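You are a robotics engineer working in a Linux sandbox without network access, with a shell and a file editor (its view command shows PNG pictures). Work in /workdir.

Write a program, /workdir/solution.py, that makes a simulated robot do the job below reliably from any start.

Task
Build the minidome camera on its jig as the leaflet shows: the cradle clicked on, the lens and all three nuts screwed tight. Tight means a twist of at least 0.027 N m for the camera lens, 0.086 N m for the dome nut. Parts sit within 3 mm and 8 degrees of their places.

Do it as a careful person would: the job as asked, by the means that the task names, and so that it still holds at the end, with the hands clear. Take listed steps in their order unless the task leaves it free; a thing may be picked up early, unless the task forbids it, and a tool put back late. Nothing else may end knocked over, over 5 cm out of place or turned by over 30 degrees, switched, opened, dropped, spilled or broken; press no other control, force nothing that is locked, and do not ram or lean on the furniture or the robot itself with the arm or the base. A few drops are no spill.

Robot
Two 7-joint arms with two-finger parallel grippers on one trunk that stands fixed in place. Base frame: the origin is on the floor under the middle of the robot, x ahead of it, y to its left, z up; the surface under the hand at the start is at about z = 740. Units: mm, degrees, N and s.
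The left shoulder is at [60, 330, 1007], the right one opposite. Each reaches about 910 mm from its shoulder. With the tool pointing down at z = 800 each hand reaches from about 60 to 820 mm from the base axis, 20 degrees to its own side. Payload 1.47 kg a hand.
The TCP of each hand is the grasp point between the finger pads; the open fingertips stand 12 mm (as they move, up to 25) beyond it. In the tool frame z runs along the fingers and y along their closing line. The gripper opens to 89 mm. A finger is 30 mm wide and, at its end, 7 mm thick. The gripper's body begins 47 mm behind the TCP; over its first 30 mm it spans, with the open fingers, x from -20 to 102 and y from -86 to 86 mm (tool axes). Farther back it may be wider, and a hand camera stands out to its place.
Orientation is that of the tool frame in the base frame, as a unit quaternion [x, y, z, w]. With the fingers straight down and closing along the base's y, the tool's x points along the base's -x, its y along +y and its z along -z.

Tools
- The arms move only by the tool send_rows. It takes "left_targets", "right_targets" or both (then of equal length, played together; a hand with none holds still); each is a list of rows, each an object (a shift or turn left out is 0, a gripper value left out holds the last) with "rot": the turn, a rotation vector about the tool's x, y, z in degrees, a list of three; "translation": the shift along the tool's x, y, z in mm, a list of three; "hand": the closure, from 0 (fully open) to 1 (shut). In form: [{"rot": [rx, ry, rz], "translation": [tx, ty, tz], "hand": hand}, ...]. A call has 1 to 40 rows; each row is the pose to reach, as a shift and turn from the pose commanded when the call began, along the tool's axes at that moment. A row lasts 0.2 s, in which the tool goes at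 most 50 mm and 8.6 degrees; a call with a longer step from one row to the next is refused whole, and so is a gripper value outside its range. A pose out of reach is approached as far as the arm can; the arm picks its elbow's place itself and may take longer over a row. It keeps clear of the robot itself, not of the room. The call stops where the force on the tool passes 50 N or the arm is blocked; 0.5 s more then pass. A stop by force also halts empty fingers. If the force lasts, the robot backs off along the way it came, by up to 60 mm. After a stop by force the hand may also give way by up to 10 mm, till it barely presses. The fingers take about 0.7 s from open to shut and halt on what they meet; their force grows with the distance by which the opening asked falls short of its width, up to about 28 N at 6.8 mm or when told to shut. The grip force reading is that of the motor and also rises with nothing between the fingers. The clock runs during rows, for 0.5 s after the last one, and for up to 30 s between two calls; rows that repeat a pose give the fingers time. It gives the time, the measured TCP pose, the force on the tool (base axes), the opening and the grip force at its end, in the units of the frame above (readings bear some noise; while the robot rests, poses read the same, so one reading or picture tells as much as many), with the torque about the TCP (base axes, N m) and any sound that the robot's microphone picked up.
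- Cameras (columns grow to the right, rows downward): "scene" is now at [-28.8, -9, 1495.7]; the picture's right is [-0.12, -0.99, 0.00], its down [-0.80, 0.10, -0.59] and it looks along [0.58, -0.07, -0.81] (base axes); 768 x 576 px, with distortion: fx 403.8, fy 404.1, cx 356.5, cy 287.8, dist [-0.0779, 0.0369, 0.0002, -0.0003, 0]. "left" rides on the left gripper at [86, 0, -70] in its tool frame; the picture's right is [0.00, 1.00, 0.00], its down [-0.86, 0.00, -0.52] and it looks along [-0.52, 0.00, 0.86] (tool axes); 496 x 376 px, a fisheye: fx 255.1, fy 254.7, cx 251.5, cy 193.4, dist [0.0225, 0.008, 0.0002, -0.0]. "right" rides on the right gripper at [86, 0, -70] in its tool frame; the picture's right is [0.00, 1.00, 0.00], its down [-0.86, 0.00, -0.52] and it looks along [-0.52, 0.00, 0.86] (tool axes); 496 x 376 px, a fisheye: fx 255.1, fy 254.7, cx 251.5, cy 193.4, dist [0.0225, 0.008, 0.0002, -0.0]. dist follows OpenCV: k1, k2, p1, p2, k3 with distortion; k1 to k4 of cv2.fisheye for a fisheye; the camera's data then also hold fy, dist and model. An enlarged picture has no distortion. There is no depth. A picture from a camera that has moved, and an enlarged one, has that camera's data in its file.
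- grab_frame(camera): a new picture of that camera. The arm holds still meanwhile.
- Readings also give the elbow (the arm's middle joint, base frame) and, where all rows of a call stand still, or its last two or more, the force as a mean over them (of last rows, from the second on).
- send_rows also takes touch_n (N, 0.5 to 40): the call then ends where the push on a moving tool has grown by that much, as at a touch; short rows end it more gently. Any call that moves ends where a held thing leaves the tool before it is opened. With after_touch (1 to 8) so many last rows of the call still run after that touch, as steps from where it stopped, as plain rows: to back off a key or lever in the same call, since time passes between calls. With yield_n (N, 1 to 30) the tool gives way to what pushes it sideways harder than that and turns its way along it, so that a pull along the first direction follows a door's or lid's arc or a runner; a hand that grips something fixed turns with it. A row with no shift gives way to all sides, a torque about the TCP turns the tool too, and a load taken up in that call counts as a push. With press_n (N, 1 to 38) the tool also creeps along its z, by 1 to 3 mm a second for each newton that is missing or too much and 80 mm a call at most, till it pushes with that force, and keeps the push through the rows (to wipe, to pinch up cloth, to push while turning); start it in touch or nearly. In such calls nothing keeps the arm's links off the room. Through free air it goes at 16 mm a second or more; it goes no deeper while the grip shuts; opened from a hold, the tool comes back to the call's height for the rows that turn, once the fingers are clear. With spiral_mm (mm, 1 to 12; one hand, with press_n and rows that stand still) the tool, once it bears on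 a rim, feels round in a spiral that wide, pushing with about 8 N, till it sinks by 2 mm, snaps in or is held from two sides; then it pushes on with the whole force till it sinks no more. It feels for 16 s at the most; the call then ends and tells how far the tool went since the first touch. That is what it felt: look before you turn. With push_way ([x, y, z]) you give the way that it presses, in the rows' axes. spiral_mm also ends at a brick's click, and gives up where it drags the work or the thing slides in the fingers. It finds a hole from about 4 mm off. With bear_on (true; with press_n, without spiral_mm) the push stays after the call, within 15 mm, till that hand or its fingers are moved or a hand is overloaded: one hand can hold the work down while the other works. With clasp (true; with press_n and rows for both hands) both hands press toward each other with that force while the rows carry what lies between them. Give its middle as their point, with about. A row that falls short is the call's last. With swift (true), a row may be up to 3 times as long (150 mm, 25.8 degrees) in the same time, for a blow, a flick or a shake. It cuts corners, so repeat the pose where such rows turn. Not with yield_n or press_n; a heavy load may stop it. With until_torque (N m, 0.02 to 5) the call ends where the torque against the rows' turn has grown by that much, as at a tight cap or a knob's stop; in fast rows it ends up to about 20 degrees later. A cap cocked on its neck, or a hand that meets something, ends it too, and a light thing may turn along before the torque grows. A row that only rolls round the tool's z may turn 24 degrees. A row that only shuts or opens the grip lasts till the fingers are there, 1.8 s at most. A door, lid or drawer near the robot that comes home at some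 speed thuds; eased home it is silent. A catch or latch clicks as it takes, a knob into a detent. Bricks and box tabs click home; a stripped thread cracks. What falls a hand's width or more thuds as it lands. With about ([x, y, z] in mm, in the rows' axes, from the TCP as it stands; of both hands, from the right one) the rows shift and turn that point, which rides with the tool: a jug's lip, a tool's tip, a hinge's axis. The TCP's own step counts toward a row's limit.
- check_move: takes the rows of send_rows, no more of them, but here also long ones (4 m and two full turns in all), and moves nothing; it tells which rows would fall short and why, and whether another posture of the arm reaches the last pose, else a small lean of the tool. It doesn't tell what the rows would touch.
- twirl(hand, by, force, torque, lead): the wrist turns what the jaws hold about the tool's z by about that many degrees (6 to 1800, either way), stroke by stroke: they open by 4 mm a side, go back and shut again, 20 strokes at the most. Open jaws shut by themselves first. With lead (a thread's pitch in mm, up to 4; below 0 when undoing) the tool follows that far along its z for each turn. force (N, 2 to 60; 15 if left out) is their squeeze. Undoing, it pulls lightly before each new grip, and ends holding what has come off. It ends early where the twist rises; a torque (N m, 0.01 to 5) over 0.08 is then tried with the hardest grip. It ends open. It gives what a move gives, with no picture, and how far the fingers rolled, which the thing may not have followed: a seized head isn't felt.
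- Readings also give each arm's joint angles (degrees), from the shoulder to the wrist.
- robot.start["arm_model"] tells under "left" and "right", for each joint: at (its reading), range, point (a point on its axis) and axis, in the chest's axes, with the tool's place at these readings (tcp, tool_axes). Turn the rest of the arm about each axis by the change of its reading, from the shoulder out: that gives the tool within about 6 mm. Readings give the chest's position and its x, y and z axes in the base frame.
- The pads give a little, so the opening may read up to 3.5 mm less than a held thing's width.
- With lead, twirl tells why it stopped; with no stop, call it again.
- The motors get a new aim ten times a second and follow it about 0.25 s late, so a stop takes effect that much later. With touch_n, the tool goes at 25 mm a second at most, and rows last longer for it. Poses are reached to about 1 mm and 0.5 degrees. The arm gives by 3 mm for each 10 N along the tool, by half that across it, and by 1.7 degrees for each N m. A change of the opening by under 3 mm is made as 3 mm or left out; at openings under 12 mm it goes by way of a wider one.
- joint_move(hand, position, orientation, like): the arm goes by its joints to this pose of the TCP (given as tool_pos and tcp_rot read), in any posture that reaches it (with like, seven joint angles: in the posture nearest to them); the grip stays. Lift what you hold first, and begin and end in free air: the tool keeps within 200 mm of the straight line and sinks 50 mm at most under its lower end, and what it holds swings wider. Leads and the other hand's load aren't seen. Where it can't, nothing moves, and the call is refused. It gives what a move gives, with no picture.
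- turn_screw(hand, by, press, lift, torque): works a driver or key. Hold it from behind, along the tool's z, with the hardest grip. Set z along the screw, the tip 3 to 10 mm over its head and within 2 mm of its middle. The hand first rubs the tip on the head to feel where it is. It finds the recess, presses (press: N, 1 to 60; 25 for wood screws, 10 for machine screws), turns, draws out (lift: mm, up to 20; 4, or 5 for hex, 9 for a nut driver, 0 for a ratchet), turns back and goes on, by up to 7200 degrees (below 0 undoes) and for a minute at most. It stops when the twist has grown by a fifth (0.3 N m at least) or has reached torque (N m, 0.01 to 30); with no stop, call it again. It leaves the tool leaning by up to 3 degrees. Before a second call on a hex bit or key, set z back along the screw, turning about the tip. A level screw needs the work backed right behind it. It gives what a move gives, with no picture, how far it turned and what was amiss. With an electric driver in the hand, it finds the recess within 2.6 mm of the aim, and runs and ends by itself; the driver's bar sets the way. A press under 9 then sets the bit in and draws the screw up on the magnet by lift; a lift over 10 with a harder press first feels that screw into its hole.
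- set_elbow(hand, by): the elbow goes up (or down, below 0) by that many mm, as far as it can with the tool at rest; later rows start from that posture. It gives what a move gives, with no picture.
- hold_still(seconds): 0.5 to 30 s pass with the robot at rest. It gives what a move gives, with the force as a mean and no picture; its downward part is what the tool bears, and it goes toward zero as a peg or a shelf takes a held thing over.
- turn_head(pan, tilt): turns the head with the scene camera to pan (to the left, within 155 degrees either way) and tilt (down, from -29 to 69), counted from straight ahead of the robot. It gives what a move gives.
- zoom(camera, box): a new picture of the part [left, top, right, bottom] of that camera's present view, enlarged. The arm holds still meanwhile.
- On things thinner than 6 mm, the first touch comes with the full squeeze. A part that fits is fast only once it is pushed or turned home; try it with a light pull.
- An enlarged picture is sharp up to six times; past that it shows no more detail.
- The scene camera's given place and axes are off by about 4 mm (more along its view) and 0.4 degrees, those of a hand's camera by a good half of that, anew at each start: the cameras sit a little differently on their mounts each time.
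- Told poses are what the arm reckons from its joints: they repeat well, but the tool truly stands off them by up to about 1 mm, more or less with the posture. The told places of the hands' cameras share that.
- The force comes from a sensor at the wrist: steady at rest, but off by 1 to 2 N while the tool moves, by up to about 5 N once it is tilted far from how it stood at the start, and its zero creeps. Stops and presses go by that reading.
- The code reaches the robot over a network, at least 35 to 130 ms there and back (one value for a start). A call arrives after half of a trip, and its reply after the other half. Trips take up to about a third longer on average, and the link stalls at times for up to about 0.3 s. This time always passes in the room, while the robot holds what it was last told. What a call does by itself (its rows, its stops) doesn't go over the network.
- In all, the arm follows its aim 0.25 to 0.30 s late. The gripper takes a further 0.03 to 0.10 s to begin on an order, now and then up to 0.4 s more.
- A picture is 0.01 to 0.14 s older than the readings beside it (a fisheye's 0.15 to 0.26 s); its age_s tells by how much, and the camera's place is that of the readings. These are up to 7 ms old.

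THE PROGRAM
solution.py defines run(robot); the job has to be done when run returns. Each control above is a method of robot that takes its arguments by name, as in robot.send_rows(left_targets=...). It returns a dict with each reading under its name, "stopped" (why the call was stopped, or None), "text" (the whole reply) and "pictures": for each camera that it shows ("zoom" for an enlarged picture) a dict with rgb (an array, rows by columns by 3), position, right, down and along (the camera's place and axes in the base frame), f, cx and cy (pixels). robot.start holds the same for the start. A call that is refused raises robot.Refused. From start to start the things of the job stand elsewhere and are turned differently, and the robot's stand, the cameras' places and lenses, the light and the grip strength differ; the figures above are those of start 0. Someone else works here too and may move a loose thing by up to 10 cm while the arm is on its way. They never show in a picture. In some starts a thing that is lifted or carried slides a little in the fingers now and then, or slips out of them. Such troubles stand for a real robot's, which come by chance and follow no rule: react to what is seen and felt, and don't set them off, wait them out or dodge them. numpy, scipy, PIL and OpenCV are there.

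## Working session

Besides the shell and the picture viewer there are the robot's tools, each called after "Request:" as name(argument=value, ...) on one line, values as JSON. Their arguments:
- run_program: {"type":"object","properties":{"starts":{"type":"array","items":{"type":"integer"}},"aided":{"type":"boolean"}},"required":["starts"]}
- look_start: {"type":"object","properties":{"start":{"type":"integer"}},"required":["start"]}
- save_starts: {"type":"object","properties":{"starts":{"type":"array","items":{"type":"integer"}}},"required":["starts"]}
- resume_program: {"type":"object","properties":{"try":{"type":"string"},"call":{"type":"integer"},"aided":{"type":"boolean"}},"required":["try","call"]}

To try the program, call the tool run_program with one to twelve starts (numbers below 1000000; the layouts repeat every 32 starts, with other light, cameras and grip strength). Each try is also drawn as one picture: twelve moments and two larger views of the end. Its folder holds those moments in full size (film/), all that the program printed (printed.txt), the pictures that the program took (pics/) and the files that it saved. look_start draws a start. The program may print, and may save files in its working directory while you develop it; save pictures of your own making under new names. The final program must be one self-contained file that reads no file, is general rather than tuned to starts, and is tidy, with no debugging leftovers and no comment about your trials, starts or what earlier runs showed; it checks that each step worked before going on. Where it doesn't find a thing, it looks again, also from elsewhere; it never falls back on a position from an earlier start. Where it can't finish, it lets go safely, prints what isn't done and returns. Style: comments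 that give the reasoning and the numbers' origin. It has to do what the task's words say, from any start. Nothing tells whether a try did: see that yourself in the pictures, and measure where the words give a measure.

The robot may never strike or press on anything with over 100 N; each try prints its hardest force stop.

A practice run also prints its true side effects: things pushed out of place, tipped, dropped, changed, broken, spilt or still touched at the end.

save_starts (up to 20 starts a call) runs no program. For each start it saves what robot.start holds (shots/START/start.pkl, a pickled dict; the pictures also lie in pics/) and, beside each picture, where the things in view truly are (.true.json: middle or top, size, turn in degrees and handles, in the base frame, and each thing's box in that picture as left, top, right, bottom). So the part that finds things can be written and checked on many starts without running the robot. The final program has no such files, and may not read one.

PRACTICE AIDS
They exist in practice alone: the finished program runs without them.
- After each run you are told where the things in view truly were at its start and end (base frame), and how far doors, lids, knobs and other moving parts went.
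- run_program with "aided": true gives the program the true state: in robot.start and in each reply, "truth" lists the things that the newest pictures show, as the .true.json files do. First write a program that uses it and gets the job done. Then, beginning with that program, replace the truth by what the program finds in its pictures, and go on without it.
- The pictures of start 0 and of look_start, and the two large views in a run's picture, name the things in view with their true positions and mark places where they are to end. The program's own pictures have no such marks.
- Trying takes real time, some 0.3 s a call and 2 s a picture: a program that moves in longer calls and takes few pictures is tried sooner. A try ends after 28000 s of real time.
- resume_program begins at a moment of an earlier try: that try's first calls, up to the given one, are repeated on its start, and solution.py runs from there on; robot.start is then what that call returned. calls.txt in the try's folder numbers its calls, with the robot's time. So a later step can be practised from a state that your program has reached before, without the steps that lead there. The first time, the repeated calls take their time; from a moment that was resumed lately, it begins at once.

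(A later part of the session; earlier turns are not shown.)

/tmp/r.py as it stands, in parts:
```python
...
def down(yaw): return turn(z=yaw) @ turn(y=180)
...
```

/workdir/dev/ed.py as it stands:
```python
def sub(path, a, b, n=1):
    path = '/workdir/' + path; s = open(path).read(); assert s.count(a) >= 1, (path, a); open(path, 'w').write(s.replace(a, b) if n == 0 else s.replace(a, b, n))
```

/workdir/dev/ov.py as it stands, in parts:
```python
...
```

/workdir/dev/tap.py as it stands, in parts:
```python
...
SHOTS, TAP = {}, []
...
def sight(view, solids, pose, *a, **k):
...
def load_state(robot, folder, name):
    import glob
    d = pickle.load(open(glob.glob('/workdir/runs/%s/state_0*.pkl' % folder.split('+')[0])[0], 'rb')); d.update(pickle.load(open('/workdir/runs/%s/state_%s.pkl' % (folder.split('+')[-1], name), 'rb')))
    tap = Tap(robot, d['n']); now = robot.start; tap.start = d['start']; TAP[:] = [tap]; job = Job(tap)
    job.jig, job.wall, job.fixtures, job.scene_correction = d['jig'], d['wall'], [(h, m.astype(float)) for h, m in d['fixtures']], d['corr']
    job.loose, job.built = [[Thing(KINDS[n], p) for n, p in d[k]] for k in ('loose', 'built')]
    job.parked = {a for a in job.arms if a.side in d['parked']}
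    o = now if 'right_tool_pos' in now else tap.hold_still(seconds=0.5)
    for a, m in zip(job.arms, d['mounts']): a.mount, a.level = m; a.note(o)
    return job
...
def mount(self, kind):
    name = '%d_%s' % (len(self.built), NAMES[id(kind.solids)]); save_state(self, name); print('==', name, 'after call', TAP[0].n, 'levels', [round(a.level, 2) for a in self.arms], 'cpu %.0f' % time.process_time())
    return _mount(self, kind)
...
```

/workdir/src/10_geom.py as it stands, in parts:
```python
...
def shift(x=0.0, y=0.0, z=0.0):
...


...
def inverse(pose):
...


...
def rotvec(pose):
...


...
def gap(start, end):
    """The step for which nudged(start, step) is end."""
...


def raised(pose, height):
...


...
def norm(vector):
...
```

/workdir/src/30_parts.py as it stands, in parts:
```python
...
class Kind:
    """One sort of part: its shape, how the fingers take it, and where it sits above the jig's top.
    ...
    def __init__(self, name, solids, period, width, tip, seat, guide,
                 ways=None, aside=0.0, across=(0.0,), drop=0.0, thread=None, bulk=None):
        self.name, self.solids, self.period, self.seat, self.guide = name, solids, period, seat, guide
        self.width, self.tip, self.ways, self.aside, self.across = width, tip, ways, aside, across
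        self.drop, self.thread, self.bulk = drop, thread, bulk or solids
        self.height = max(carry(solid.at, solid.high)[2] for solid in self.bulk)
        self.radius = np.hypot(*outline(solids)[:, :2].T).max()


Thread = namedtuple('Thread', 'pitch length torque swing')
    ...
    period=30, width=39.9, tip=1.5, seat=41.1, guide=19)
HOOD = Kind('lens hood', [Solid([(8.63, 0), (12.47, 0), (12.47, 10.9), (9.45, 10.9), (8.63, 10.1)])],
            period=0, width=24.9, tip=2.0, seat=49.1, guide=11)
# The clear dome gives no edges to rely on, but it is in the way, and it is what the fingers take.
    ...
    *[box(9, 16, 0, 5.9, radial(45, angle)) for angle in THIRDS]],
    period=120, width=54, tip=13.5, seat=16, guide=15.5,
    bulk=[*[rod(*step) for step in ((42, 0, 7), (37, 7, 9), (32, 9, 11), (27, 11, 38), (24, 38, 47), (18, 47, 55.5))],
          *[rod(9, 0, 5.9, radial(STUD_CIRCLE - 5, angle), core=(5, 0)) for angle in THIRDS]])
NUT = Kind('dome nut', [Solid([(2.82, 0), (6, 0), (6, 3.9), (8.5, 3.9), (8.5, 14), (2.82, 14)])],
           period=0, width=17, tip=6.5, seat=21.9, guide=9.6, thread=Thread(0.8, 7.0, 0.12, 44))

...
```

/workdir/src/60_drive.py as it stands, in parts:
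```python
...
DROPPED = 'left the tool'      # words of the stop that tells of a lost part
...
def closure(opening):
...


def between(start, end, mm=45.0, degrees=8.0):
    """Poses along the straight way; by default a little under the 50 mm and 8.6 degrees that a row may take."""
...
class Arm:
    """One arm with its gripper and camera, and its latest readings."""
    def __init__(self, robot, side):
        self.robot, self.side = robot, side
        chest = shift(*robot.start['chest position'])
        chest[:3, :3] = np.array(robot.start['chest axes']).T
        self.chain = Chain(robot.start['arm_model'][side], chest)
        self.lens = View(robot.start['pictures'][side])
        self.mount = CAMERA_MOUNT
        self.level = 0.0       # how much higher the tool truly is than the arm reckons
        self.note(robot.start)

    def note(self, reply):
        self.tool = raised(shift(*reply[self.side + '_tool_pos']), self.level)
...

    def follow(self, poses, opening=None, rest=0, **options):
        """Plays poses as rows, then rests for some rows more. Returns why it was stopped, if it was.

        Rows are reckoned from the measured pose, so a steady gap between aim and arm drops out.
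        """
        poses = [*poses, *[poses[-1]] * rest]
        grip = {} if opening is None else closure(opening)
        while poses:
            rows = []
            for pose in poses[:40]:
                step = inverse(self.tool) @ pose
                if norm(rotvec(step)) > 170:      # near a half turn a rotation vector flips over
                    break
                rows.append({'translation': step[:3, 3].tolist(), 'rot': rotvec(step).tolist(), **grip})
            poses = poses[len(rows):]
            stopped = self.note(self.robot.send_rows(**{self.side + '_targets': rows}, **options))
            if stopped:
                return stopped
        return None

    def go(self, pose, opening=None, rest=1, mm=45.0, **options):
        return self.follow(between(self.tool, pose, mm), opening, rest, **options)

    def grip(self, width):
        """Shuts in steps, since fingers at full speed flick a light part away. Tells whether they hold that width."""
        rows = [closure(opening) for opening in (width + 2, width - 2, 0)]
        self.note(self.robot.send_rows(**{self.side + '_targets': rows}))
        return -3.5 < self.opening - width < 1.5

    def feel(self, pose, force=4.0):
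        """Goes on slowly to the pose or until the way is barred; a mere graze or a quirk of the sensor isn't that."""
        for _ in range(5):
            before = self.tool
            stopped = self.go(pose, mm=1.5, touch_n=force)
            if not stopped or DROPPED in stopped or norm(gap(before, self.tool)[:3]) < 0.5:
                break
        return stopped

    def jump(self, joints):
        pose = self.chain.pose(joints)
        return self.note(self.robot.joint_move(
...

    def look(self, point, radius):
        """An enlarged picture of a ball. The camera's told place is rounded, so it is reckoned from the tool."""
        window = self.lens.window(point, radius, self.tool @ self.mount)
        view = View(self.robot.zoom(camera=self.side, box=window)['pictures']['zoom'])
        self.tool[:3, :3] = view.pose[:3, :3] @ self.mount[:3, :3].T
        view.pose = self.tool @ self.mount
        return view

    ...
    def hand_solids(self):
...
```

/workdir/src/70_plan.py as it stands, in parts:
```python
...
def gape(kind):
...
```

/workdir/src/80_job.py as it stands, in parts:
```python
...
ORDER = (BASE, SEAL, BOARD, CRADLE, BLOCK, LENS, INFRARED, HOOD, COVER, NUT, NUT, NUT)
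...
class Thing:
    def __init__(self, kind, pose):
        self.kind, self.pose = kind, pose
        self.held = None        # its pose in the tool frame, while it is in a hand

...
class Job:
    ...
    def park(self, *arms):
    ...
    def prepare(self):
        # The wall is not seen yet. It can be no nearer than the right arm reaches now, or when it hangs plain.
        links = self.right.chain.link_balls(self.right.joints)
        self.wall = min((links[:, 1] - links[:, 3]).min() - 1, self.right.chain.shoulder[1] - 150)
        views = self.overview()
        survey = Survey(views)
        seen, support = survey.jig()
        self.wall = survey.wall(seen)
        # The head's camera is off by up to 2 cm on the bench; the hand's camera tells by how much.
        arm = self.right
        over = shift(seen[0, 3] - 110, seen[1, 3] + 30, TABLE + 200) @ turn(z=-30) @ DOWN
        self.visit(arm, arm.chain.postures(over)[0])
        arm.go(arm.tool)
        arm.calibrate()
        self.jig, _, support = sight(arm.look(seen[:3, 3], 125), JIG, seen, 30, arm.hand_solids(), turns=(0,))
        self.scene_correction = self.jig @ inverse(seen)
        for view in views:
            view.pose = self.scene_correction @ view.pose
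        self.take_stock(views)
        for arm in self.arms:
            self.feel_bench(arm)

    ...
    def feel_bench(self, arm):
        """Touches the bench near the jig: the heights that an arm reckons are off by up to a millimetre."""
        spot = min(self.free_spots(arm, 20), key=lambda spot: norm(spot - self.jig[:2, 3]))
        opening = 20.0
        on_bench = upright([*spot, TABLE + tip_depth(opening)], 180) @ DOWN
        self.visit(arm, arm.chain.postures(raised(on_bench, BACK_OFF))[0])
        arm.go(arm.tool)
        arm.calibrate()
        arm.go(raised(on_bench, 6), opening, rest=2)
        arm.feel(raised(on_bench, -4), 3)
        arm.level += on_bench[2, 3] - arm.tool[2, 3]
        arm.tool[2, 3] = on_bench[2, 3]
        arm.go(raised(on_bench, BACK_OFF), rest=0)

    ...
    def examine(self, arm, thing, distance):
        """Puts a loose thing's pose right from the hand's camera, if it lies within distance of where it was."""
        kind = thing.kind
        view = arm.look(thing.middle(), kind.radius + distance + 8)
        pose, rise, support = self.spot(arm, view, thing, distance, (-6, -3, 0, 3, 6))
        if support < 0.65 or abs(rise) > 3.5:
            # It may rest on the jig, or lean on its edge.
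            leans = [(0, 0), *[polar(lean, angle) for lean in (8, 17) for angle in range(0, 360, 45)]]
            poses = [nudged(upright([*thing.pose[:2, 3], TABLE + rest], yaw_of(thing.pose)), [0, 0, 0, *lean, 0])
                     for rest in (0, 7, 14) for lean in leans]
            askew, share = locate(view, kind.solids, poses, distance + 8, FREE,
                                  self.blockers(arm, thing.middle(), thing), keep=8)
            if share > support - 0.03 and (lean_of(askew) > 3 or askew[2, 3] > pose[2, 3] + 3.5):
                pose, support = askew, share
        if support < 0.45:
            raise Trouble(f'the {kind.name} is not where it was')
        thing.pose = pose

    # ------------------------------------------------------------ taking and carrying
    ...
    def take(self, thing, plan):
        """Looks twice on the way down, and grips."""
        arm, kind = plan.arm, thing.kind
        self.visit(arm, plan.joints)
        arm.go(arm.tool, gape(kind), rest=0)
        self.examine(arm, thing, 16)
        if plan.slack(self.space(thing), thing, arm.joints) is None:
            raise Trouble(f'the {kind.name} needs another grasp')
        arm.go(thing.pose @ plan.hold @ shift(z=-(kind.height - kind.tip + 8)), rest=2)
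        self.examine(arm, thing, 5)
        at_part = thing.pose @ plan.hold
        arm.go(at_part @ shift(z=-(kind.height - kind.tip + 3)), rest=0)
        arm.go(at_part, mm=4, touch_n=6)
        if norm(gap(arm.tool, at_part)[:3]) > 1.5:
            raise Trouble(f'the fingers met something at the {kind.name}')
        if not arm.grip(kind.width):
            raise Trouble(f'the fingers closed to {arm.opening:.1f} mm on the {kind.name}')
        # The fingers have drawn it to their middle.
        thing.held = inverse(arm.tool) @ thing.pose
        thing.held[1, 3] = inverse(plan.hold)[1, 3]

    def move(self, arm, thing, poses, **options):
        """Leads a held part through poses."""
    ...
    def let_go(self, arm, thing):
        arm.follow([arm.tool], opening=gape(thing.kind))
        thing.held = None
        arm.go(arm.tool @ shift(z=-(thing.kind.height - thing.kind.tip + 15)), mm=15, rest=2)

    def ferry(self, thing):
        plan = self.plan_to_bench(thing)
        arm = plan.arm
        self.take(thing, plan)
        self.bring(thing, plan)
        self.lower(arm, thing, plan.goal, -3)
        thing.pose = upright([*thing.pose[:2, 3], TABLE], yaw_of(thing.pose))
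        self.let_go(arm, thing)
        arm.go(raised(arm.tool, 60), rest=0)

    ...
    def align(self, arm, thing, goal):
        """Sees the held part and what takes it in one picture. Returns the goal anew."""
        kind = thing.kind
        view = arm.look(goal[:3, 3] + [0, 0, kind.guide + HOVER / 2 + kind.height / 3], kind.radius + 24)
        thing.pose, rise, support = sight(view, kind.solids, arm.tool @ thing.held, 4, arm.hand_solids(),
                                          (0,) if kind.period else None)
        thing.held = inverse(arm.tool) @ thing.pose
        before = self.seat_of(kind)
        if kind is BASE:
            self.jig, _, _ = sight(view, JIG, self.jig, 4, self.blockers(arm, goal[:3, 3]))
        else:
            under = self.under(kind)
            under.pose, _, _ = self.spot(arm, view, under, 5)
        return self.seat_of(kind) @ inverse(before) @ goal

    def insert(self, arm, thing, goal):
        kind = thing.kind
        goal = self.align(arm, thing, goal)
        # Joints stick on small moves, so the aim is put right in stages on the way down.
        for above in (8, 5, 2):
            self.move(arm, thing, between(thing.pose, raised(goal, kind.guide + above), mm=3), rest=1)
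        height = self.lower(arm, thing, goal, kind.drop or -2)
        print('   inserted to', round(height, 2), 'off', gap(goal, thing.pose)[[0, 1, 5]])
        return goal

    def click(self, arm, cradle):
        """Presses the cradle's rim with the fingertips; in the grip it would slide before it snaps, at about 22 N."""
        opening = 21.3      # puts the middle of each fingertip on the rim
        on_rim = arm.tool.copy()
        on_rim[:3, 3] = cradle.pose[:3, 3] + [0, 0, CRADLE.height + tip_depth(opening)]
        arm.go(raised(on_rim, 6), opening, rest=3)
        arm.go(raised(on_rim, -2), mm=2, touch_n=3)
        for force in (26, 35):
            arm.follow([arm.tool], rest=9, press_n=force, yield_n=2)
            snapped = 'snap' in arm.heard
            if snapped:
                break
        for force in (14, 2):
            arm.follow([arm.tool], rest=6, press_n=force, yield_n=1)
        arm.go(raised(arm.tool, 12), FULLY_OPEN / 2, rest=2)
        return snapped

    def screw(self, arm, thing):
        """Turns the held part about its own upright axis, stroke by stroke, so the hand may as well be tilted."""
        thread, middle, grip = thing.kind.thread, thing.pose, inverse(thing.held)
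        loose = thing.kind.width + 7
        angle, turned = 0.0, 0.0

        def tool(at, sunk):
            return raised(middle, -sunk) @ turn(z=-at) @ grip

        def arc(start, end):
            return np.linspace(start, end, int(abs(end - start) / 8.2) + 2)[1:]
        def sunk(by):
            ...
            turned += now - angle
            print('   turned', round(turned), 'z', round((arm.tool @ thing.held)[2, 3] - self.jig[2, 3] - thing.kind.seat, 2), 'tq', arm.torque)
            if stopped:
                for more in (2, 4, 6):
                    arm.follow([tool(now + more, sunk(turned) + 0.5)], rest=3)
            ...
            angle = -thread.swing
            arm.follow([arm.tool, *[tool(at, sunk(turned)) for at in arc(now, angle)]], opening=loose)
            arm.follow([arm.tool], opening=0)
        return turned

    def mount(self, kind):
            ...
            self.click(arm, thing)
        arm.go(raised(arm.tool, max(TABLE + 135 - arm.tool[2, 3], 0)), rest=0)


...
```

View /workdir/pics/a.png

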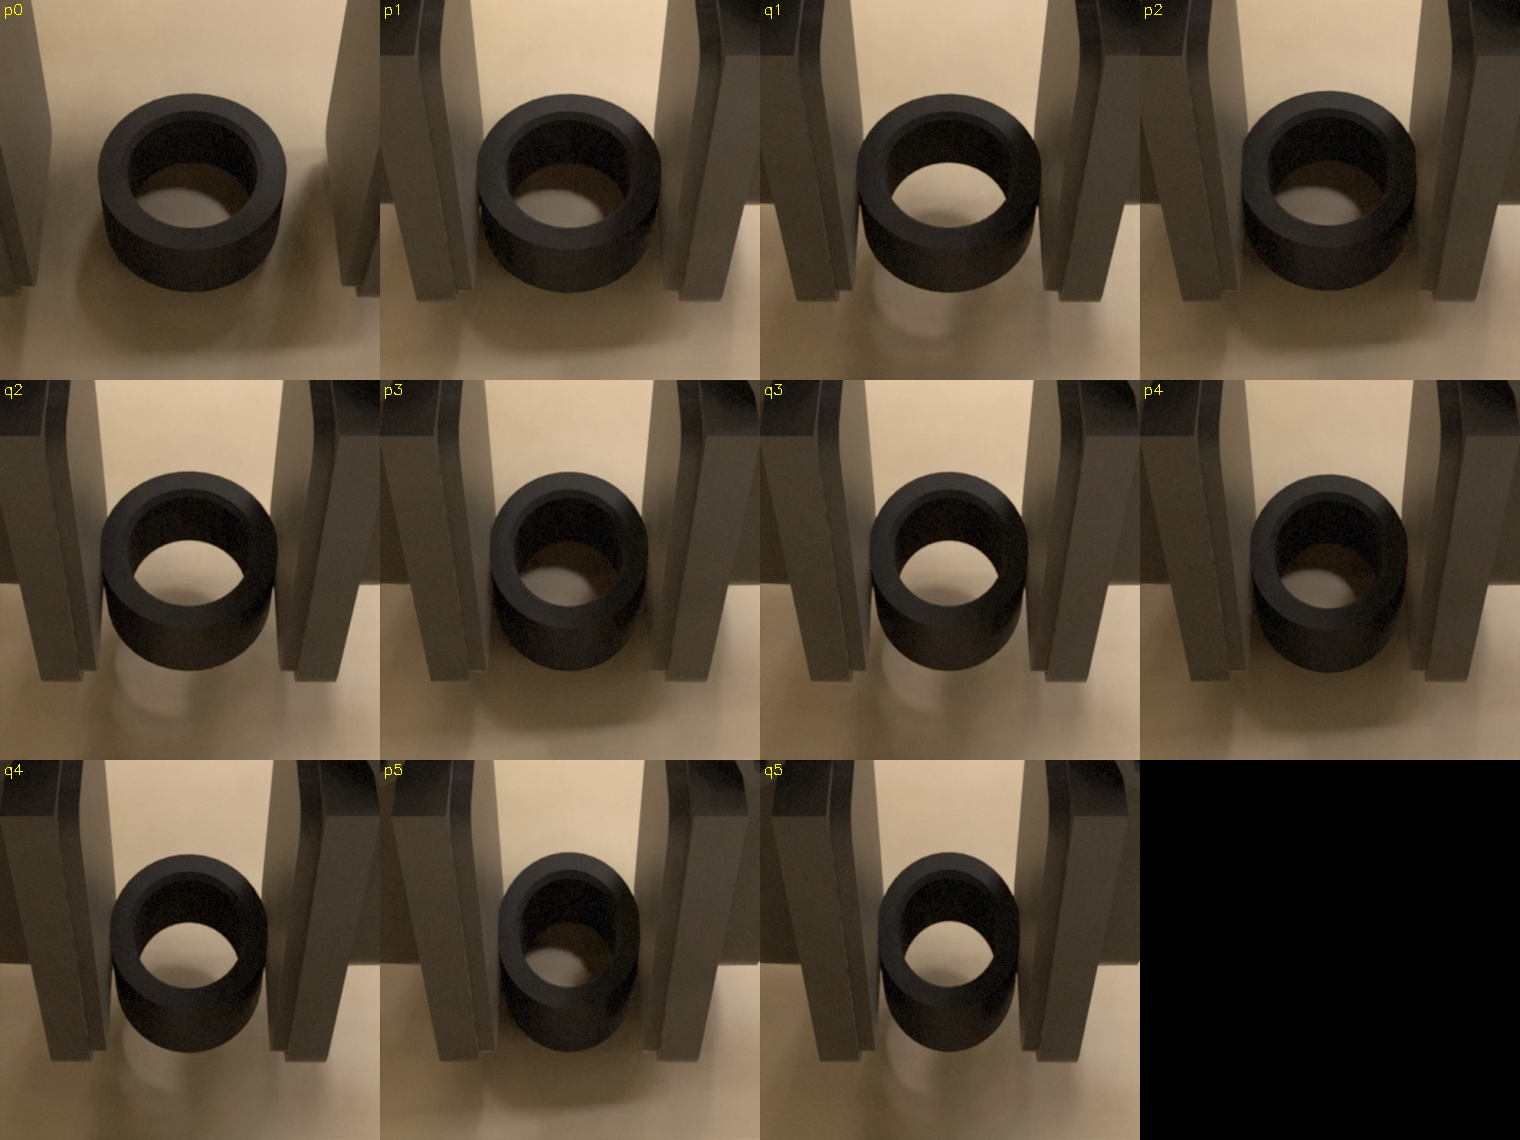

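```bash
cd /workdir
cat > /tmp/e1.py <<'EOF'
exec(open('/workdir/dev/ed.py').read())
s = open('/workdir/src/60_drive.py').read()
a, b = s.index('    def follow('), s.index('    def look(')
s = s[:a] + '''    def follow(self, poses, opening=None, rest=0, **options):
        """Plays poses as rows, then rests for some rows more. Returns why it was stopped, if it was.

        Rows count from the pose last commanded, which is kept as aim. The arm lands within some tenths of a
        millimetre of it, differently each time, so correcting by the readings would only add to the scatter.
        """
        poses = [*poses, *[poses[-1]] * rest]
        grip = {} if opening is None else closure(opening)
        while poses:
            rows = []
            for pose in poses[:40]:
                step = inverse(self.aim) @ pose
                if norm(rotvec(step)) > 170:      # near a half turn a rotation vector flips over
                    break
                rows.append({'translation': step[:3, 3].tolist(), 'rot': rotvec(step).tolist(), **grip})
            stopped = self.note(self.robot.send_rows(**{self.side + '_targets': rows}, **options))
            last, poses = poses[len(rows) - 1], poses[len(rows):]
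            if stopped and 'line' in stopped:     # at a touch the aim stays on its line, as far along as the tool got
                last = min(between(self.aim, last, mm=0.2), key=lambda pose: norm(gap(pose, self.tool)[:3]))
            elif stopped or 'press_n' in options:
                last = self.tool
            self.settle(last)
            if stopped:
                return stopped
        return None

    def settle(self, aim):
        """Takes note of the new aim, unless the arm has plainly stayed short of it."""
        self.aim = aim if norm(gap(aim, self.tool)) < 4 else self.tool.copy()

    def go(self, pose, opening=None, rest=1, mm=45.0, **options):
        return self.follow(between(self.aim, pose, mm), opening, rest, **options)

    def grip(self, *openings):
        self.note(self.robot.send_rows(**{self.side + '_targets': [closure(opening) for opening in openings]}))

    def feel(self, pose, force=4.0):
        """Goes on slowly to the pose or until the way is barred; a mere graze or a quirk of the sensor isn't that."""
        for _ in range(5):
            before = self.tool
            stopped = self.go(pose, mm=1.5, touch_n=force)
            if not stopped or DROPPED in stopped or norm(gap(before, self.tool)[:3]) < 0.7:
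                break
        return stopped

    def jump(self, joints):
        pose = self.chain.pose(joints)
        stopped = self.note(self.robot.joint_move(
            hand=self.side, position=pose[:3, 3].tolist(), like=joints.tolist(),
            orientation=Rotation.from_matrix(pose[:3, :3]).as_quat().tolist()))
        self.settle(raised(pose, self.level))
        return stopped

''' + s[b:]
open('/workdir/src/60_drive.py', 'w').write(s)
sub('src/60_drive.py', "        self.note(robot.start)\n", "        self.note(robot.start)\n        self.aim = self.tool.copy()\n")
sub('src/30_parts.py', "drop=0.0, thread=None, bulk=None):", "drop=0.0, grips=None, thread=None, bulk=None):")
sub('src/30_parts.py', "        self.drop, self.thread, self.bulk = drop, thread, bulk or solids\n", "        self.drop, self.thread, self.bulk = drop, thread, bulk or solids\n        self.grips = grips or (width + 2, width - 2, 0)      # fingers that come at full speed flick a light part away\n")
sub('src/30_parts.py', "HOOD = Kind(", "# The hood is soft: squeezed by 0.7 mm it is held, and its bore still clears the lens.\nHOOD = Kind(")
sub('src/30_parts.py', "tip=2.0, seat=49.1, guide=11)", "tip=2.0, seat=49.1, guide=11, grips=(28.2, 24.2))")
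J = 'src/80_job.py'
sub(J, "arm.go(arm.tool)", "arm.go(arm.aim)", 0)
sub(J, "arm.go(arm.tool, gape(kind), rest=0)", "arm.grip(gape(kind))")
sub(J, '''        arm.level += on_bench[2, 3] - arm.tool[2, 3]
        arm.tool[2, 3] = on_bench[2, 3]
''', '''        error = on_bench[2, 3] - arm.tool[2, 3]
        arm.level, arm.aim = arm.level + error, raised(arm.aim, error)
''')
sub(J, "        if not arm.grip(kind.width):\n", "        arm.grip(*kind.grips)\n        if not -3.5 < arm.opening - kind.width < 1.5:\n")
sub(J, '''        arm.follow([arm.tool], opening=gape(thing.kind))
''', '''        arm.grip(gape(thing.kind))
''')
sub(J, "arm.go(arm.tool @ shift(z=-(thing", "arm.go(arm.aim @ shift(z=-(thing")
sub(J, "arm.go(raised(arm.tool, 60), rest=0)", "arm.go(raised(arm.aim, 60), rest=0)")
sub(J, "arm.go(raised(arm.tool, max(", "arm.go(raised(arm.aim, max(")
sub(J, "on_rim = arm.tool.copy()", "on_rim = arm.aim.copy()")
sub(J, "arm.follow([arm.tool], rest=", "arm.follow([arm.aim], rest=", 0)
sub(J, "arm.go(raised(arm.tool, 12)", "arm.go(raised(arm.aim, 12)")
sub(J, '''        # Joints stick on small moves, so the aim is put right in stages on the way down.
        for above in (8, 5, 2):
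            self.move(arm, thing, between(thing.pose, raised(goal, kind.guide + above), mm=3), rest=1)
''', '''        self.move(arm, thing, between(arm.aim @ thing.held, raised(goal, kind.guide + 3), mm=4))
''')
sub(J, "middle, grip = thing.kind.thread, thing.pose, inverse(thing.held)", "middle, grip = thing.kind.thread, arm.aim @ thing.held, inverse(thing.held)")
sub(J, '''            arm.follow([arm.tool, *[tool(at, sunk(turned)) for at in arc(now, angle)]], opening=loose)
            arm.follow([arm.tool], opening=0)
''', '''            arm.follow([arm.aim, *[tool(at, sunk(turned)) for at in arc(now, angle)]], opening=loose)
            arm.grip(0)
''')
sub(J, '''        thing.pose, rise, support = sight(view, kind.solids, arm.tool @ thing.held, 4, arm.hand_solids(),
                                          (0,) if kind.period else None)
''', '''        turns = (0,) if kind.period else None
        thing.pose, rise, support = sight(view, kind.solids, arm.tool @ thing.held, 4, arm.hand_solids(), turns)
        if abs(rise - thing.rise) > 0.9:
            thing.pose, _, support = sight(view, kind.solids, raised(thing.pose, rise - thing.rise), 3, arm.hand_solids(), turns)
''')
sub(J, "        thing.pose = pose\n", "        thing.pose, thing.rise = pose, rise\n")
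sub(J, "        self.held = None  ", "        self.rise = 0.0\n        self.held = None  ")
sub('dev/tap.py', "for a, m in zip(job.arms, d['mounts']): a.mount, a.level = m; a.note(o)", "for a, m in zip(job.arms, d['mounts']): a.mount, a.level = m; a.note(o); a.aim = a.tool.copy()")
sub('dev/tap.py', "[round(a.level, 2) for a in self.arms]", "np.array([a.level for a in self.arms])")
EOF
python3 /tmp/e1.py; cat > /tmp/tail.py <<'EOF'
KEEP = True
def _run(robot):
    job = load_state(robot.real, '018_start9', '7_hood'); robot = TAP[0]
    for kind in ORDER[7:]: job.mount(kind)
    job.park(*job.arms)
EOF
python3 dev/build.py dev/tap.py /tmp/tail.py; grep -n "arm.tool" src/80_job.py
```

```text
1548 lines
136:        error = on_bench[2, 3] - arm.tool[2, 3]
231:        if norm(gap(arm.tool, at_part)[:3]) > 1.5:
237:        thing.held = inverse(arm.tool) @ thing.pose
243:        thing.pose = arm.tool @ thing.held
250:        thing.pose = arm.tool @ thing.held
281:        thing.pose, rise, support = sight(view, kind.solids, arm.tool @ thing.held, 4, arm.hand_solids(), turns)
284:        thing.held = inverse(arm.tool) @ thing.pose
336:            now = -wrapped(yaw_of(arm.tool @ thing.held) - yaw_of(middle))
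338:            print('   turned', round(turned), 'z', round((arm.tool @ thing.held)[2, 3] - self.jig[2, 3] - thing.kind.seat, 2), 'tq', arm.torque)
368:        arm.go(raised(arm.aim, max(TABLE + 135 - arm.tool[2, 3], 0)), rest=0)
```

Request:
resume_program(try="018_start9", call=200)

```text
start 9: the program ran to its end; ended at 375 s after 24 calls; force stops 0; side effects: md cover is still touched; picture: runs/020_start9/film.png
truly, at the start (base frame, mm): dome base middle [433.0, 50.0, 756.0], turned 47.0 degrees; blue sealing ring middle [748.0, 151.0, 754.0], turned -90.0 degrees; camera board middle [638.0, 239.0, 746.0], turned 103.0 degrees; sensor block middle [572.0, 186.0, 750.0], turned -63.0 degrees; infrared ring middle [608.0, -360.0, 744.0], turned -81.0 degrees; lens hood middle [801.0, -297.0, 745.0], turned -92.0 degrees; dome cover middle [719.0, -185.0, 768.0], turned 17.0 degrees; sensor cradle middle [567.0, 288.0, 749.0], turned 131.0 degrees; camera lens middle [681.0, -287.0, 749.0], turned -120.0 degrees; dome nut middle [615.0, -276.0, 747.0], turned -51.0 degrees; dome nut middle [773.0, -74.0, 747.0], turned 107.0 degrees; dome nut middle [585.0, -197.0, 747.0], turned 45.0 degrees; yellow network plug middle [662.0, 426.0, 746.0], turned -90.0 degrees; green power plug middle [660.0, 491.0, 746.0], turned -90.0 degrees
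truly, at the end (base frame, mm): dome base middle [651.0, -39.0, 768.0], turned -90.0 degrees; blue sealing ring middle [648.0, -40.0, 766.0], turned -90.0 degrees; camera board middle [649.0, -39.0, 770.0], turned -92.0 degrees; sensor block middle [649.0, -39.0, 788.0], turned -92.0 degrees; infrared ring middle [650.0, -39.0, 797.0], turned -59.0 degrees; lens hood middle [650.0, -39.0, 807.0], turned -62.0 degrees; dome cover middle [719.0, -185.0, 768.0], turned 17.0 degrees; sensor cradle middle [649.0, -39.0, 776.0], turned 88.0 degrees; camera lens middle [649.0, -39.0, 803.0], turned -93.0 degrees; dome nut middle [615.0, -276.0, 747.0], turned -51.0 degrees; dome nut middle [773.0, -74.0, 747.0], turned 107.0 degrees; dome nut middle [585.0, -197.0, 747.0], turned 45.0 degrees; leaflet middle [945.0, -39.0, 873.0], turned -90.0 degrees; drying sachet carton middle [878.0, -414.0, 757.0], turned -152.0 degrees; dome screw carton middle [988.0, -314.0, 777.0], turned -87.0 degrees; grommet carton middle [983.0, -414.0, 777.0], turned -96.0 degrees
 2.26 0.  ] | free lean 0.6 0.62
        -> [647.57 -40.37 794.3 ] moved [ 0.02 -0.15  0.  ] rise 2.26
  211   357s r 3 rows  -> [649.0, -40.2, 844.6] F[0.0, -0.7, -0.3] Tz0.020 w24.4/1 
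  212   360s r 12 rows {'touch_n': 4.0} -> [649.4, -39.6, 831.2] F[-0.3, -1.2, 2.9] Tz0.030 w24.9/4 
   inserted to 0.29 off [ 0.62 -0.08  0.1 ]
  213   361s r 1 rows hand 0.56  -> [649.0, -39.6, 828.5] F[0.2, -1.0, -0.3] Tz0.030 w38.9/0 
  214   363s r 4 rows  -> [646.0, -41.5, 852.6] F[0.1, -0.6, -0.1] Tz0.010 w38.9/0 
      fit 215 hood [648.75 -39.84 801.71] yaw 30.1 lean 0.0 sup 0.82 | moved [1.18 0.53 0.61 0.  ] | free lean 0.3 0.82
        -> [648.46 -40.01 801.1 ] moved [0.89 0.36 0.  ] rise 0.61
  216   364s r 1 rows  -> [646.4, -41.3, 874.7] F[0.3, -0.7, -0.1] Tz0.020 w38.9/0 
== 8_cover after call 216 levels [0.6 0. ] cpu 2
   plan right tilt 0 0.0s yaw -163 -> -150 goal [647.8 -39.3 768. ] [11. 47.  0. 63. -0. 70. -6.]
  217   365s r joint_move  dq 1 -> [720.7, -195.8, 875.4] F[0.3, -0.8, -0.2] Tz0.000 w38.9/0 
  218   367s r 1 rows hand 0.23  -> [720.7, -195.8, 875.7] F[0.0, -0.5, -0.3] Tz-0.010 w68.0/0 
      fit 219 cover [ 720.42 -195.91  740.4 ] yaw 107.1 lean 0.0 sup 0.83 | moved [-0.87 -0.16  0.4  -0.24] | free lean 0.4 0.83
        -> [ 720.27 -195.96  740.  ] moved [-1.02 -0.21 -0.24] rise 0.40
  220   368s r 4 rows  -> [720.3, -196.1, 825.6] F[0.1, -0.6, -0.1] Tz-0.010 w68.0/0 
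      fit 221 cover [ 720.73 -196.01  740.51] yaw 107.1 lean 0.0 sup 0.84 | moved [ 0.47 -0.05  0.51  0.02] | free lean 0.4 0.84
        -> [ 720.47 -196.09  740.  ] moved [ 0.2  -0.13  0.02] rise 0.51
  222   370s r 1 rows  -> [720.4, -196.0, 820.5] F[0.0, -0.5, -0.1] Tz-0.010 w68.0/0 
  223   373s r 13 rows {'touch_n': 6} -> [720.6, -195.9, 775.8] F[0.2, -0.6, -0.1] Tz-0.010 w68.0/0 
  224   375s r 3 rows hand 1.00  -> [720.6, -196.0, 775.8] F[0.1, -0.7, -0.2] Tz-0.010 w58.8/27 
Traceback (most recent call last):
  File "solution.py", line 1540, in run
    try: _run(TAP[0])
         ~~~~^^^^^^^^
  File "solution.py", line 1547, in _run
    for kind in ORDER[7:]: job.mount(kind)
                           ~~~~~~~~~^^^^^^
  File "solution.py", line 1530, in mount
    return _mount(self, kind)
  File "solution.py", line 1445, in mount
    self.take(thing, plan)
    ~~~~~~~~~^^^^^^^^^^^^^
  File "solution.py", line 1324, in take
    raise Trouble(f'the fingers closed to {arm.opening:.1f} mm on the {kind.name}')
<run_path>.Trouble: the fingers closed to 58.8 mm on the dome cover
```

```bash
cd /workdir; cut -c1-150 runs/020_start9/printed.txt | head -24; python3 dev/ov.py 020_start9 3 205 210 215 219 221
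```

```text
== 7_hood after call 200 levels [0.6 0. ] cpu 0
   plan right tilt 8 0.0s yaw -180 -> -150 goal [647.55 -40.22 801.1 ] [ 3. 54. -0. 55. -0. 64.  3.]
  201   344s r joint_move  dq 1 -> [785.2, -297.2, 865.6] F[0.1, -1.0, -0.5] Tz0.020 w54.0/0 
  202   346s r 1 rows hand 0.56  -> [785.6, -296.4, 868.0] F[0.1, -0.7, 0.0] Tz0.010 w38.9/0 
      fit 203 hood [ 798.85 -297.29  740.34] yaw 0.1 lean 0.0 sup 0.87 | moved [-0.21 -1.22  0.34  0.  ] | free lean 0.4 0.90
        -> [ 798.75 -297.29  740.  ] moved [-0.31 -1.22  0.  ] rise 0.34
  204   348s r 4 rows  -> [797.5, -297.3, 785.0] F[0.4, -0.7, -0.1] Tz0.010 w38.9/0 
      fit 205 hood [ 799.38 -297.18  740.4 ] yaw 0.1 lean 0.0 sup 0.81 | moved [0.63 0.11 0.4  0.  ] | free lean 0.3 0.81
        -> [ 799.14 -297.18  740.  ] moved [0.39 0.11 0.  ] rise 0.40
  206   349s r 1 rows  -> [798.8, -297.6, 780.5] F[0.1, -0.8, -0.2] Tz0.010 w38.9/0 
  207   350s r 4 rows {'touch_n': 6} -> [799.4, -297.2, 768.1] F[-0.1, -0.9, -0.4] Tz0.010 w38.9/0 
  208   352s r 2 rows hand 0.73  -> [799.6, -297.4, 768.4] F[0.1, -1.0, 0.2] Tz0.010 w24.4/1 
  209   355s r 15 rows  -> [647.5, -40.1, 855.0] F[0.2, -0.7, -0.4] Tz0.020 w24.4/1 
      fit 210 hood [646.5  -40.84 825.59] yaw 30.2 lean 0.1 sup 0.48 | moved [-0.66 -0.51 -1.01  0.  ] | free lean 2.9 0.58
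        -> [647.12 -40.48 826.6 ] moved [-0.03 -0.15  0.  ] rise -1.01
      fit 210 hood [646.55 -40.85 825.65] yaw 30.2 lean 0.1 sup 0.48 | moved [-0.57 -0.37  0.45  0.  ] | free lean 2.9 0.58
        -> [646.27 -41.01 825.2 ] moved [-0.85 -0.53  0.  ] rise 0.45
      fit 210 lens [648.62 -39.77 796.56] yaw 29.8 lean 0.0 sup 0.64 | moved [1.07 0.46 2.26 0.  ] | free lean 0.6 0.62
        -> [647.57 -40.37 794.3 ] moved [ 0.02 -0.15  0.  ] rise 2.26
  211   357s r 3 rows  -> [649.0, -40.2, 844.6] F[0.0, -0.7, -0.3] Tz0.020 w24.4/1 
  212   360s r 12 rows {'touch_n': 4.0} -> [649.4, -39.6, 831.2] F[-0.3, -1.2, 2.9] Tz0.030 w24.9/4 
   inserted to 0.29 off [ 0.62 -0.08  0.1 ]
  213   361s r 1 rows hand 0.56  -> [649.0, -39.6, 828.5] F[0.2, -1.0, -0.3] Tz0.030 w38.9/0 
  214   363s r 4 rows  -> [646.0, -41.5, 852.6] F[0.1, -0.6, -0.1] Tz0.010 w38.9/0 
```

View /workdir/pics/a.png

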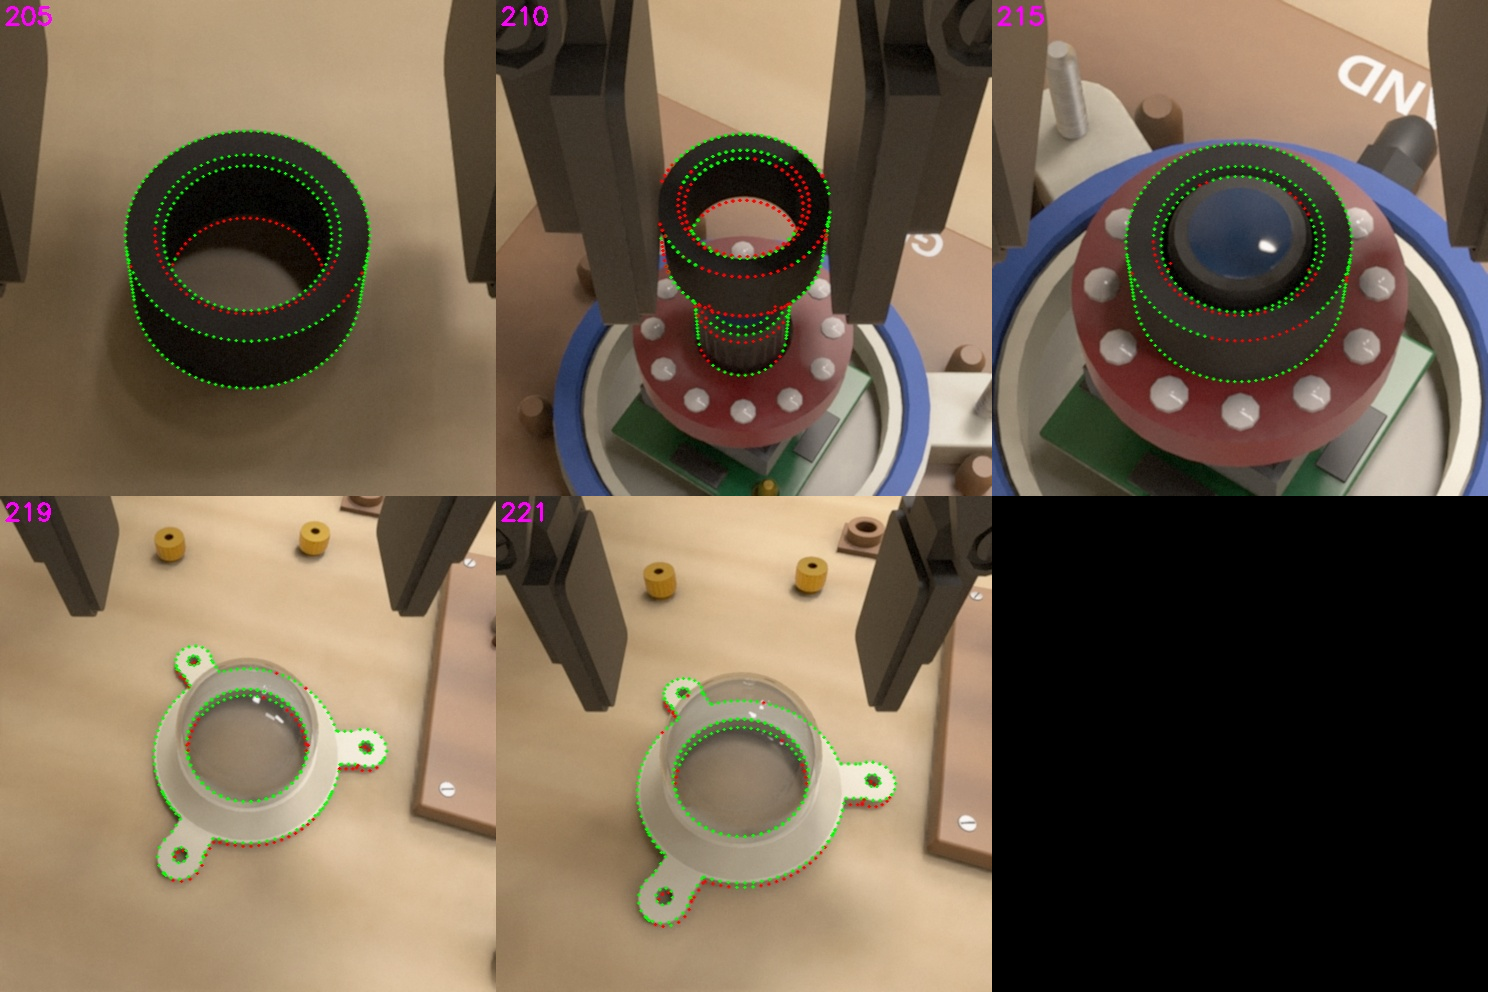

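```bash
cd /workdir; cat > /tmp/e1.py <<'EOF'
exec(open('/workdir/dev/ed.py').read())
sub('src/30_parts.py', "period=120, width=54,", "period=120, width=58.8,")
sub('src/30_parts.py', "((42, 0, 7), (37, 7, 9), (32, 9, 11), (27, 11, 38), (24, 38, 47), (18, 47, 55.5))],", "((42, 0, 7), (37, 7, 9), (33, 9, 11), (29.4, 11, 37), (27, 37, 46), (21, 46, 55.5))],")
sub('src/30_parts.py', "Thread(0.8, 7.0, 0.12, 44)", "Thread(0.8, 7.0, 0.10, 32)")
sub('src/80_job.py', "if abs(rise - thing.rise) > 0.9:", "if abs(rise - thing.rise) > (0.7 if kind.radius > 30 else 1.8):")
EOF
python3 /tmp/e1.py; cat > /tmp/tail.py <<'EOF'
KEEP = True
def _run(robot):
    job = load_state(robot.real, '018_start9+020_start9', '8_cover'); robot = TAP[0]
    for kind in ORDER[8:]: job.mount(kind)
    job.park(*job.arms)
EOF
python3 dev/build.py dev/tap.py /tmp/tail.py; tail -12 runs/020_start9/calls.txt
```

```text
1548 lines
213 361.2 s send_rows
214 362.6 s send_rows
215 362.7 s zoom
216 364.0 s send_rows
217 365.3 s joint_move
218 366.6 s send_rows
219 366.6 s zoom
220 368.5 s send_rows
221 368.6 s zoom
222 369.8 s send_rows
223 373.1 s send_rows
224 374.7 s send_rows
```

Request:
resume_program(try="020_start9", call=216)

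```text
start 9: the program ran to its end; ended at 1512 s after 578 calls; force stops 0; side effects: none; picture: runs/021_start9/film.png
truly, at the start (base frame, mm): dome base middle [433.0, 50.0, 756.0], turned 47.0 degrees; blue sealing ring middle [748.0, 151.0, 754.0], turned -90.0 degrees; camera board middle [638.0, 239.0, 746.0], turned 103.0 degrees; sensor block middle [572.0, 186.0, 750.0], turned -63.0 degrees; infrared ring middle [608.0, -360.0, 744.0], turned -81.0 degrees; lens hood middle [801.0, -297.0, 745.0], turned -92.0 degrees; dome cover middle [719.0, -185.0, 768.0], turned 17.0 degrees; sensor cradle middle [567.0, 288.0, 749.0], turned 131.0 degrees; camera lens middle [681.0, -287.0, 749.0], turned -120.0 degrees; dome nut middle [615.0, -276.0, 747.0], turned -51.0 degrees; dome nut middle [773.0, -74.0, 747.0], turned 107.0 degrees; dome nut middle [585.0, -197.0, 747.0], turned 45.0 degrees; yellow network plug middle [662.0, 426.0, 746.0], turned -90.0 degrees; green power plug middle [660.0, 491.0, 746.0], turned -90.0 degrees
truly, at the end (base frame, mm): dome base middle [650.0, -39.0, 768.0], turned -90.0 degrees; blue sealing ring middle [647.0, -39.0, 767.0], turned -90.0 degrees; camera board middle [649.0, -38.0, 770.0], turned -90.0 degrees; infrared ring middle [650.0, -38.0, 797.0], turned -58.0 degrees; lens hood middle [650.0, -37.0, 807.0], turned -60.0 degrees; dome cover middle [648.0, -29.0, 802.0], turned 30.0 degrees; sensor cradle middle [649.0, -38.0, 776.0], turned 90.0 degrees; camera lens middle [649.0, -38.0, 803.0], turned -91.0 degrees; dome nut middle [702.0, -39.0, 779.0], turned -67.0 degrees; dome nut middle [658.0, -104.0, 759.0], turned 138.0 degrees; dome nut middle [662.0, 16.0, 759.0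], turned 96.0 degrees
 812.1] F[0.4, -1.1, -0.7] Tz0.080 w0.0/23 
   turned 3555 z 4.2 tq [0.15 0.   0.08]
  773  1473s r 9 rows hand 0.73  -> [618.2, -91.8, 812.4] F[0.7, -1.1, -0.4] Tz0.040 w24.1/0 
  774  1474s r 1 rows hand 1.00  -> [618.2, -91.8, 812.3] F[0.7, -1.3, -0.5] Tz0.040 w0.0/23 
  775  1477s r 8 rows {'until_torque': 0.1} -> [619.3, -92.2, 811.8] F[0.2, -1.0, -0.6] Tz0.060 w0.0/23 
   turned 3619 z 3.91 tq [ 0.15 -0.01  0.06]
  776  1479s r 9 rows hand 0.73  -> [617.8, -91.9, 812.9] F[0.1, -1.3, -0.2] Tz0.020 w24.1/0 
  777  1480s r 1 rows hand 1.00  -> [618.0, -91.9, 812.2] F[0.4, -1.3, -0.5] Tz0.040 w0.0/23 
  778  1482s r 8 rows {'until_torque': 0.1} -> [619.7, -92.3, 812.3] F[0.8, -1.0, -0.2] Tz0.070 w0.0/22 
   turned 3683 z 4.4 tq [0.14 0.07 0.07]
  779  1485s r 9 rows hand 0.73  -> [617.9, -91.8, 812.6] F[0.3, -0.8, -0.5] Tz0.040 w24.1/0 
  780  1486s r 1 rows hand 1.00  -> [618.0, -92.0, 812.3] F[0.4, -0.9, -0.3] Tz0.040 w0.0/22 
  781  1489s r 8 rows {'until_torque': 0.1} -> [619.1, -92.2, 812.2] F[0.5, -0.8, -0.5] Tz0.050 w0.0/23 
   turned 3747 z 4.3 tq [0.12 0.03 0.05]
  782  1492s r 9 rows hand 0.73  -> [617.8, -92.2, 813.1] F[0.4, -1.0, -0.5] Tz0.030 w24.1/0 
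  783  1493s r 1 rows hand 1.00  -> [617.8, -92.3, 812.9] F[0.2, -1.1, -0.5] Tz0.030 w0.0/23 
  784  1495s r 8 rows {'until_torque': 0.1} -> [619.0, -92.4, 812.3] F[0.6, -0.8, -0.4] Tz0.050 w0.0/23 
   turned 3811 z 4.4 tq [0.12 0.06 0.05]
  785  1498s r 9 rows hand 0.73  -> [618.3, -92.0, 813.0] F[0.5, -0.9, -0.5] Tz0.040 w24.1/0 
  786  1499s r 1 rows hand 1.00  -> [618.3, -92.3, 812.7] F[0.6, -0.6, -0.4] Tz0.030 w0.0/23 
  787  1502s r 8 rows {'until_torque': 0.1} -> [619.3, -92.2, 812.0] F[0.5, -0.8, -0.8] Tz0.050 w0.0/22 
   turned 3875 z 4.1 tq [0.13 0.02 0.05]
  788  1504s r 9 rows hand 0.73  -> [618.4, -92.1, 812.9] F[0.6, -1.0, -0.3] Tz0.050 w24.1/0 
  789  1506s r 1 rows hand 1.00  -> [618.4, -92.2, 812.8] F[0.4, -0.9, -0.6] Tz0.040 w0.0/23 
  790  1507s r 1 rows hand 0.65  -> [618.4, -92.2, 812.8] F[0.3, -1.0, -0.6] Tz0.040 w30.8/0 
  791  1508s r 4 rows  -> [617.9, -98.2, 833.8] F[0.6, -1.2, -0.7] Tz0.030 w30.8/0 
      fit 792 nut [621.15 -94.49 771.82] yaw -75.2 lean 0.0 sup 0.14 | moved [ 1.94 -2.78 -2.08  0.  ] | free lean 1.5 0.14
        -> [621.09 -93.66 773.9 ] moved [ 1.87 -1.94  0.  ] rise -2.08
  793  1510s r 1 rows  -> [618.2, -98.9, 875.0] F[0.5, -0.9, -0.4] Tz0.040 w30.8/0 
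  794  1512s r joint_move  dq 1 -> [349.6, -305.0, 1180.2] F[0.4, -1.0, -0.6] Tz-0.010 w30.8/0
```

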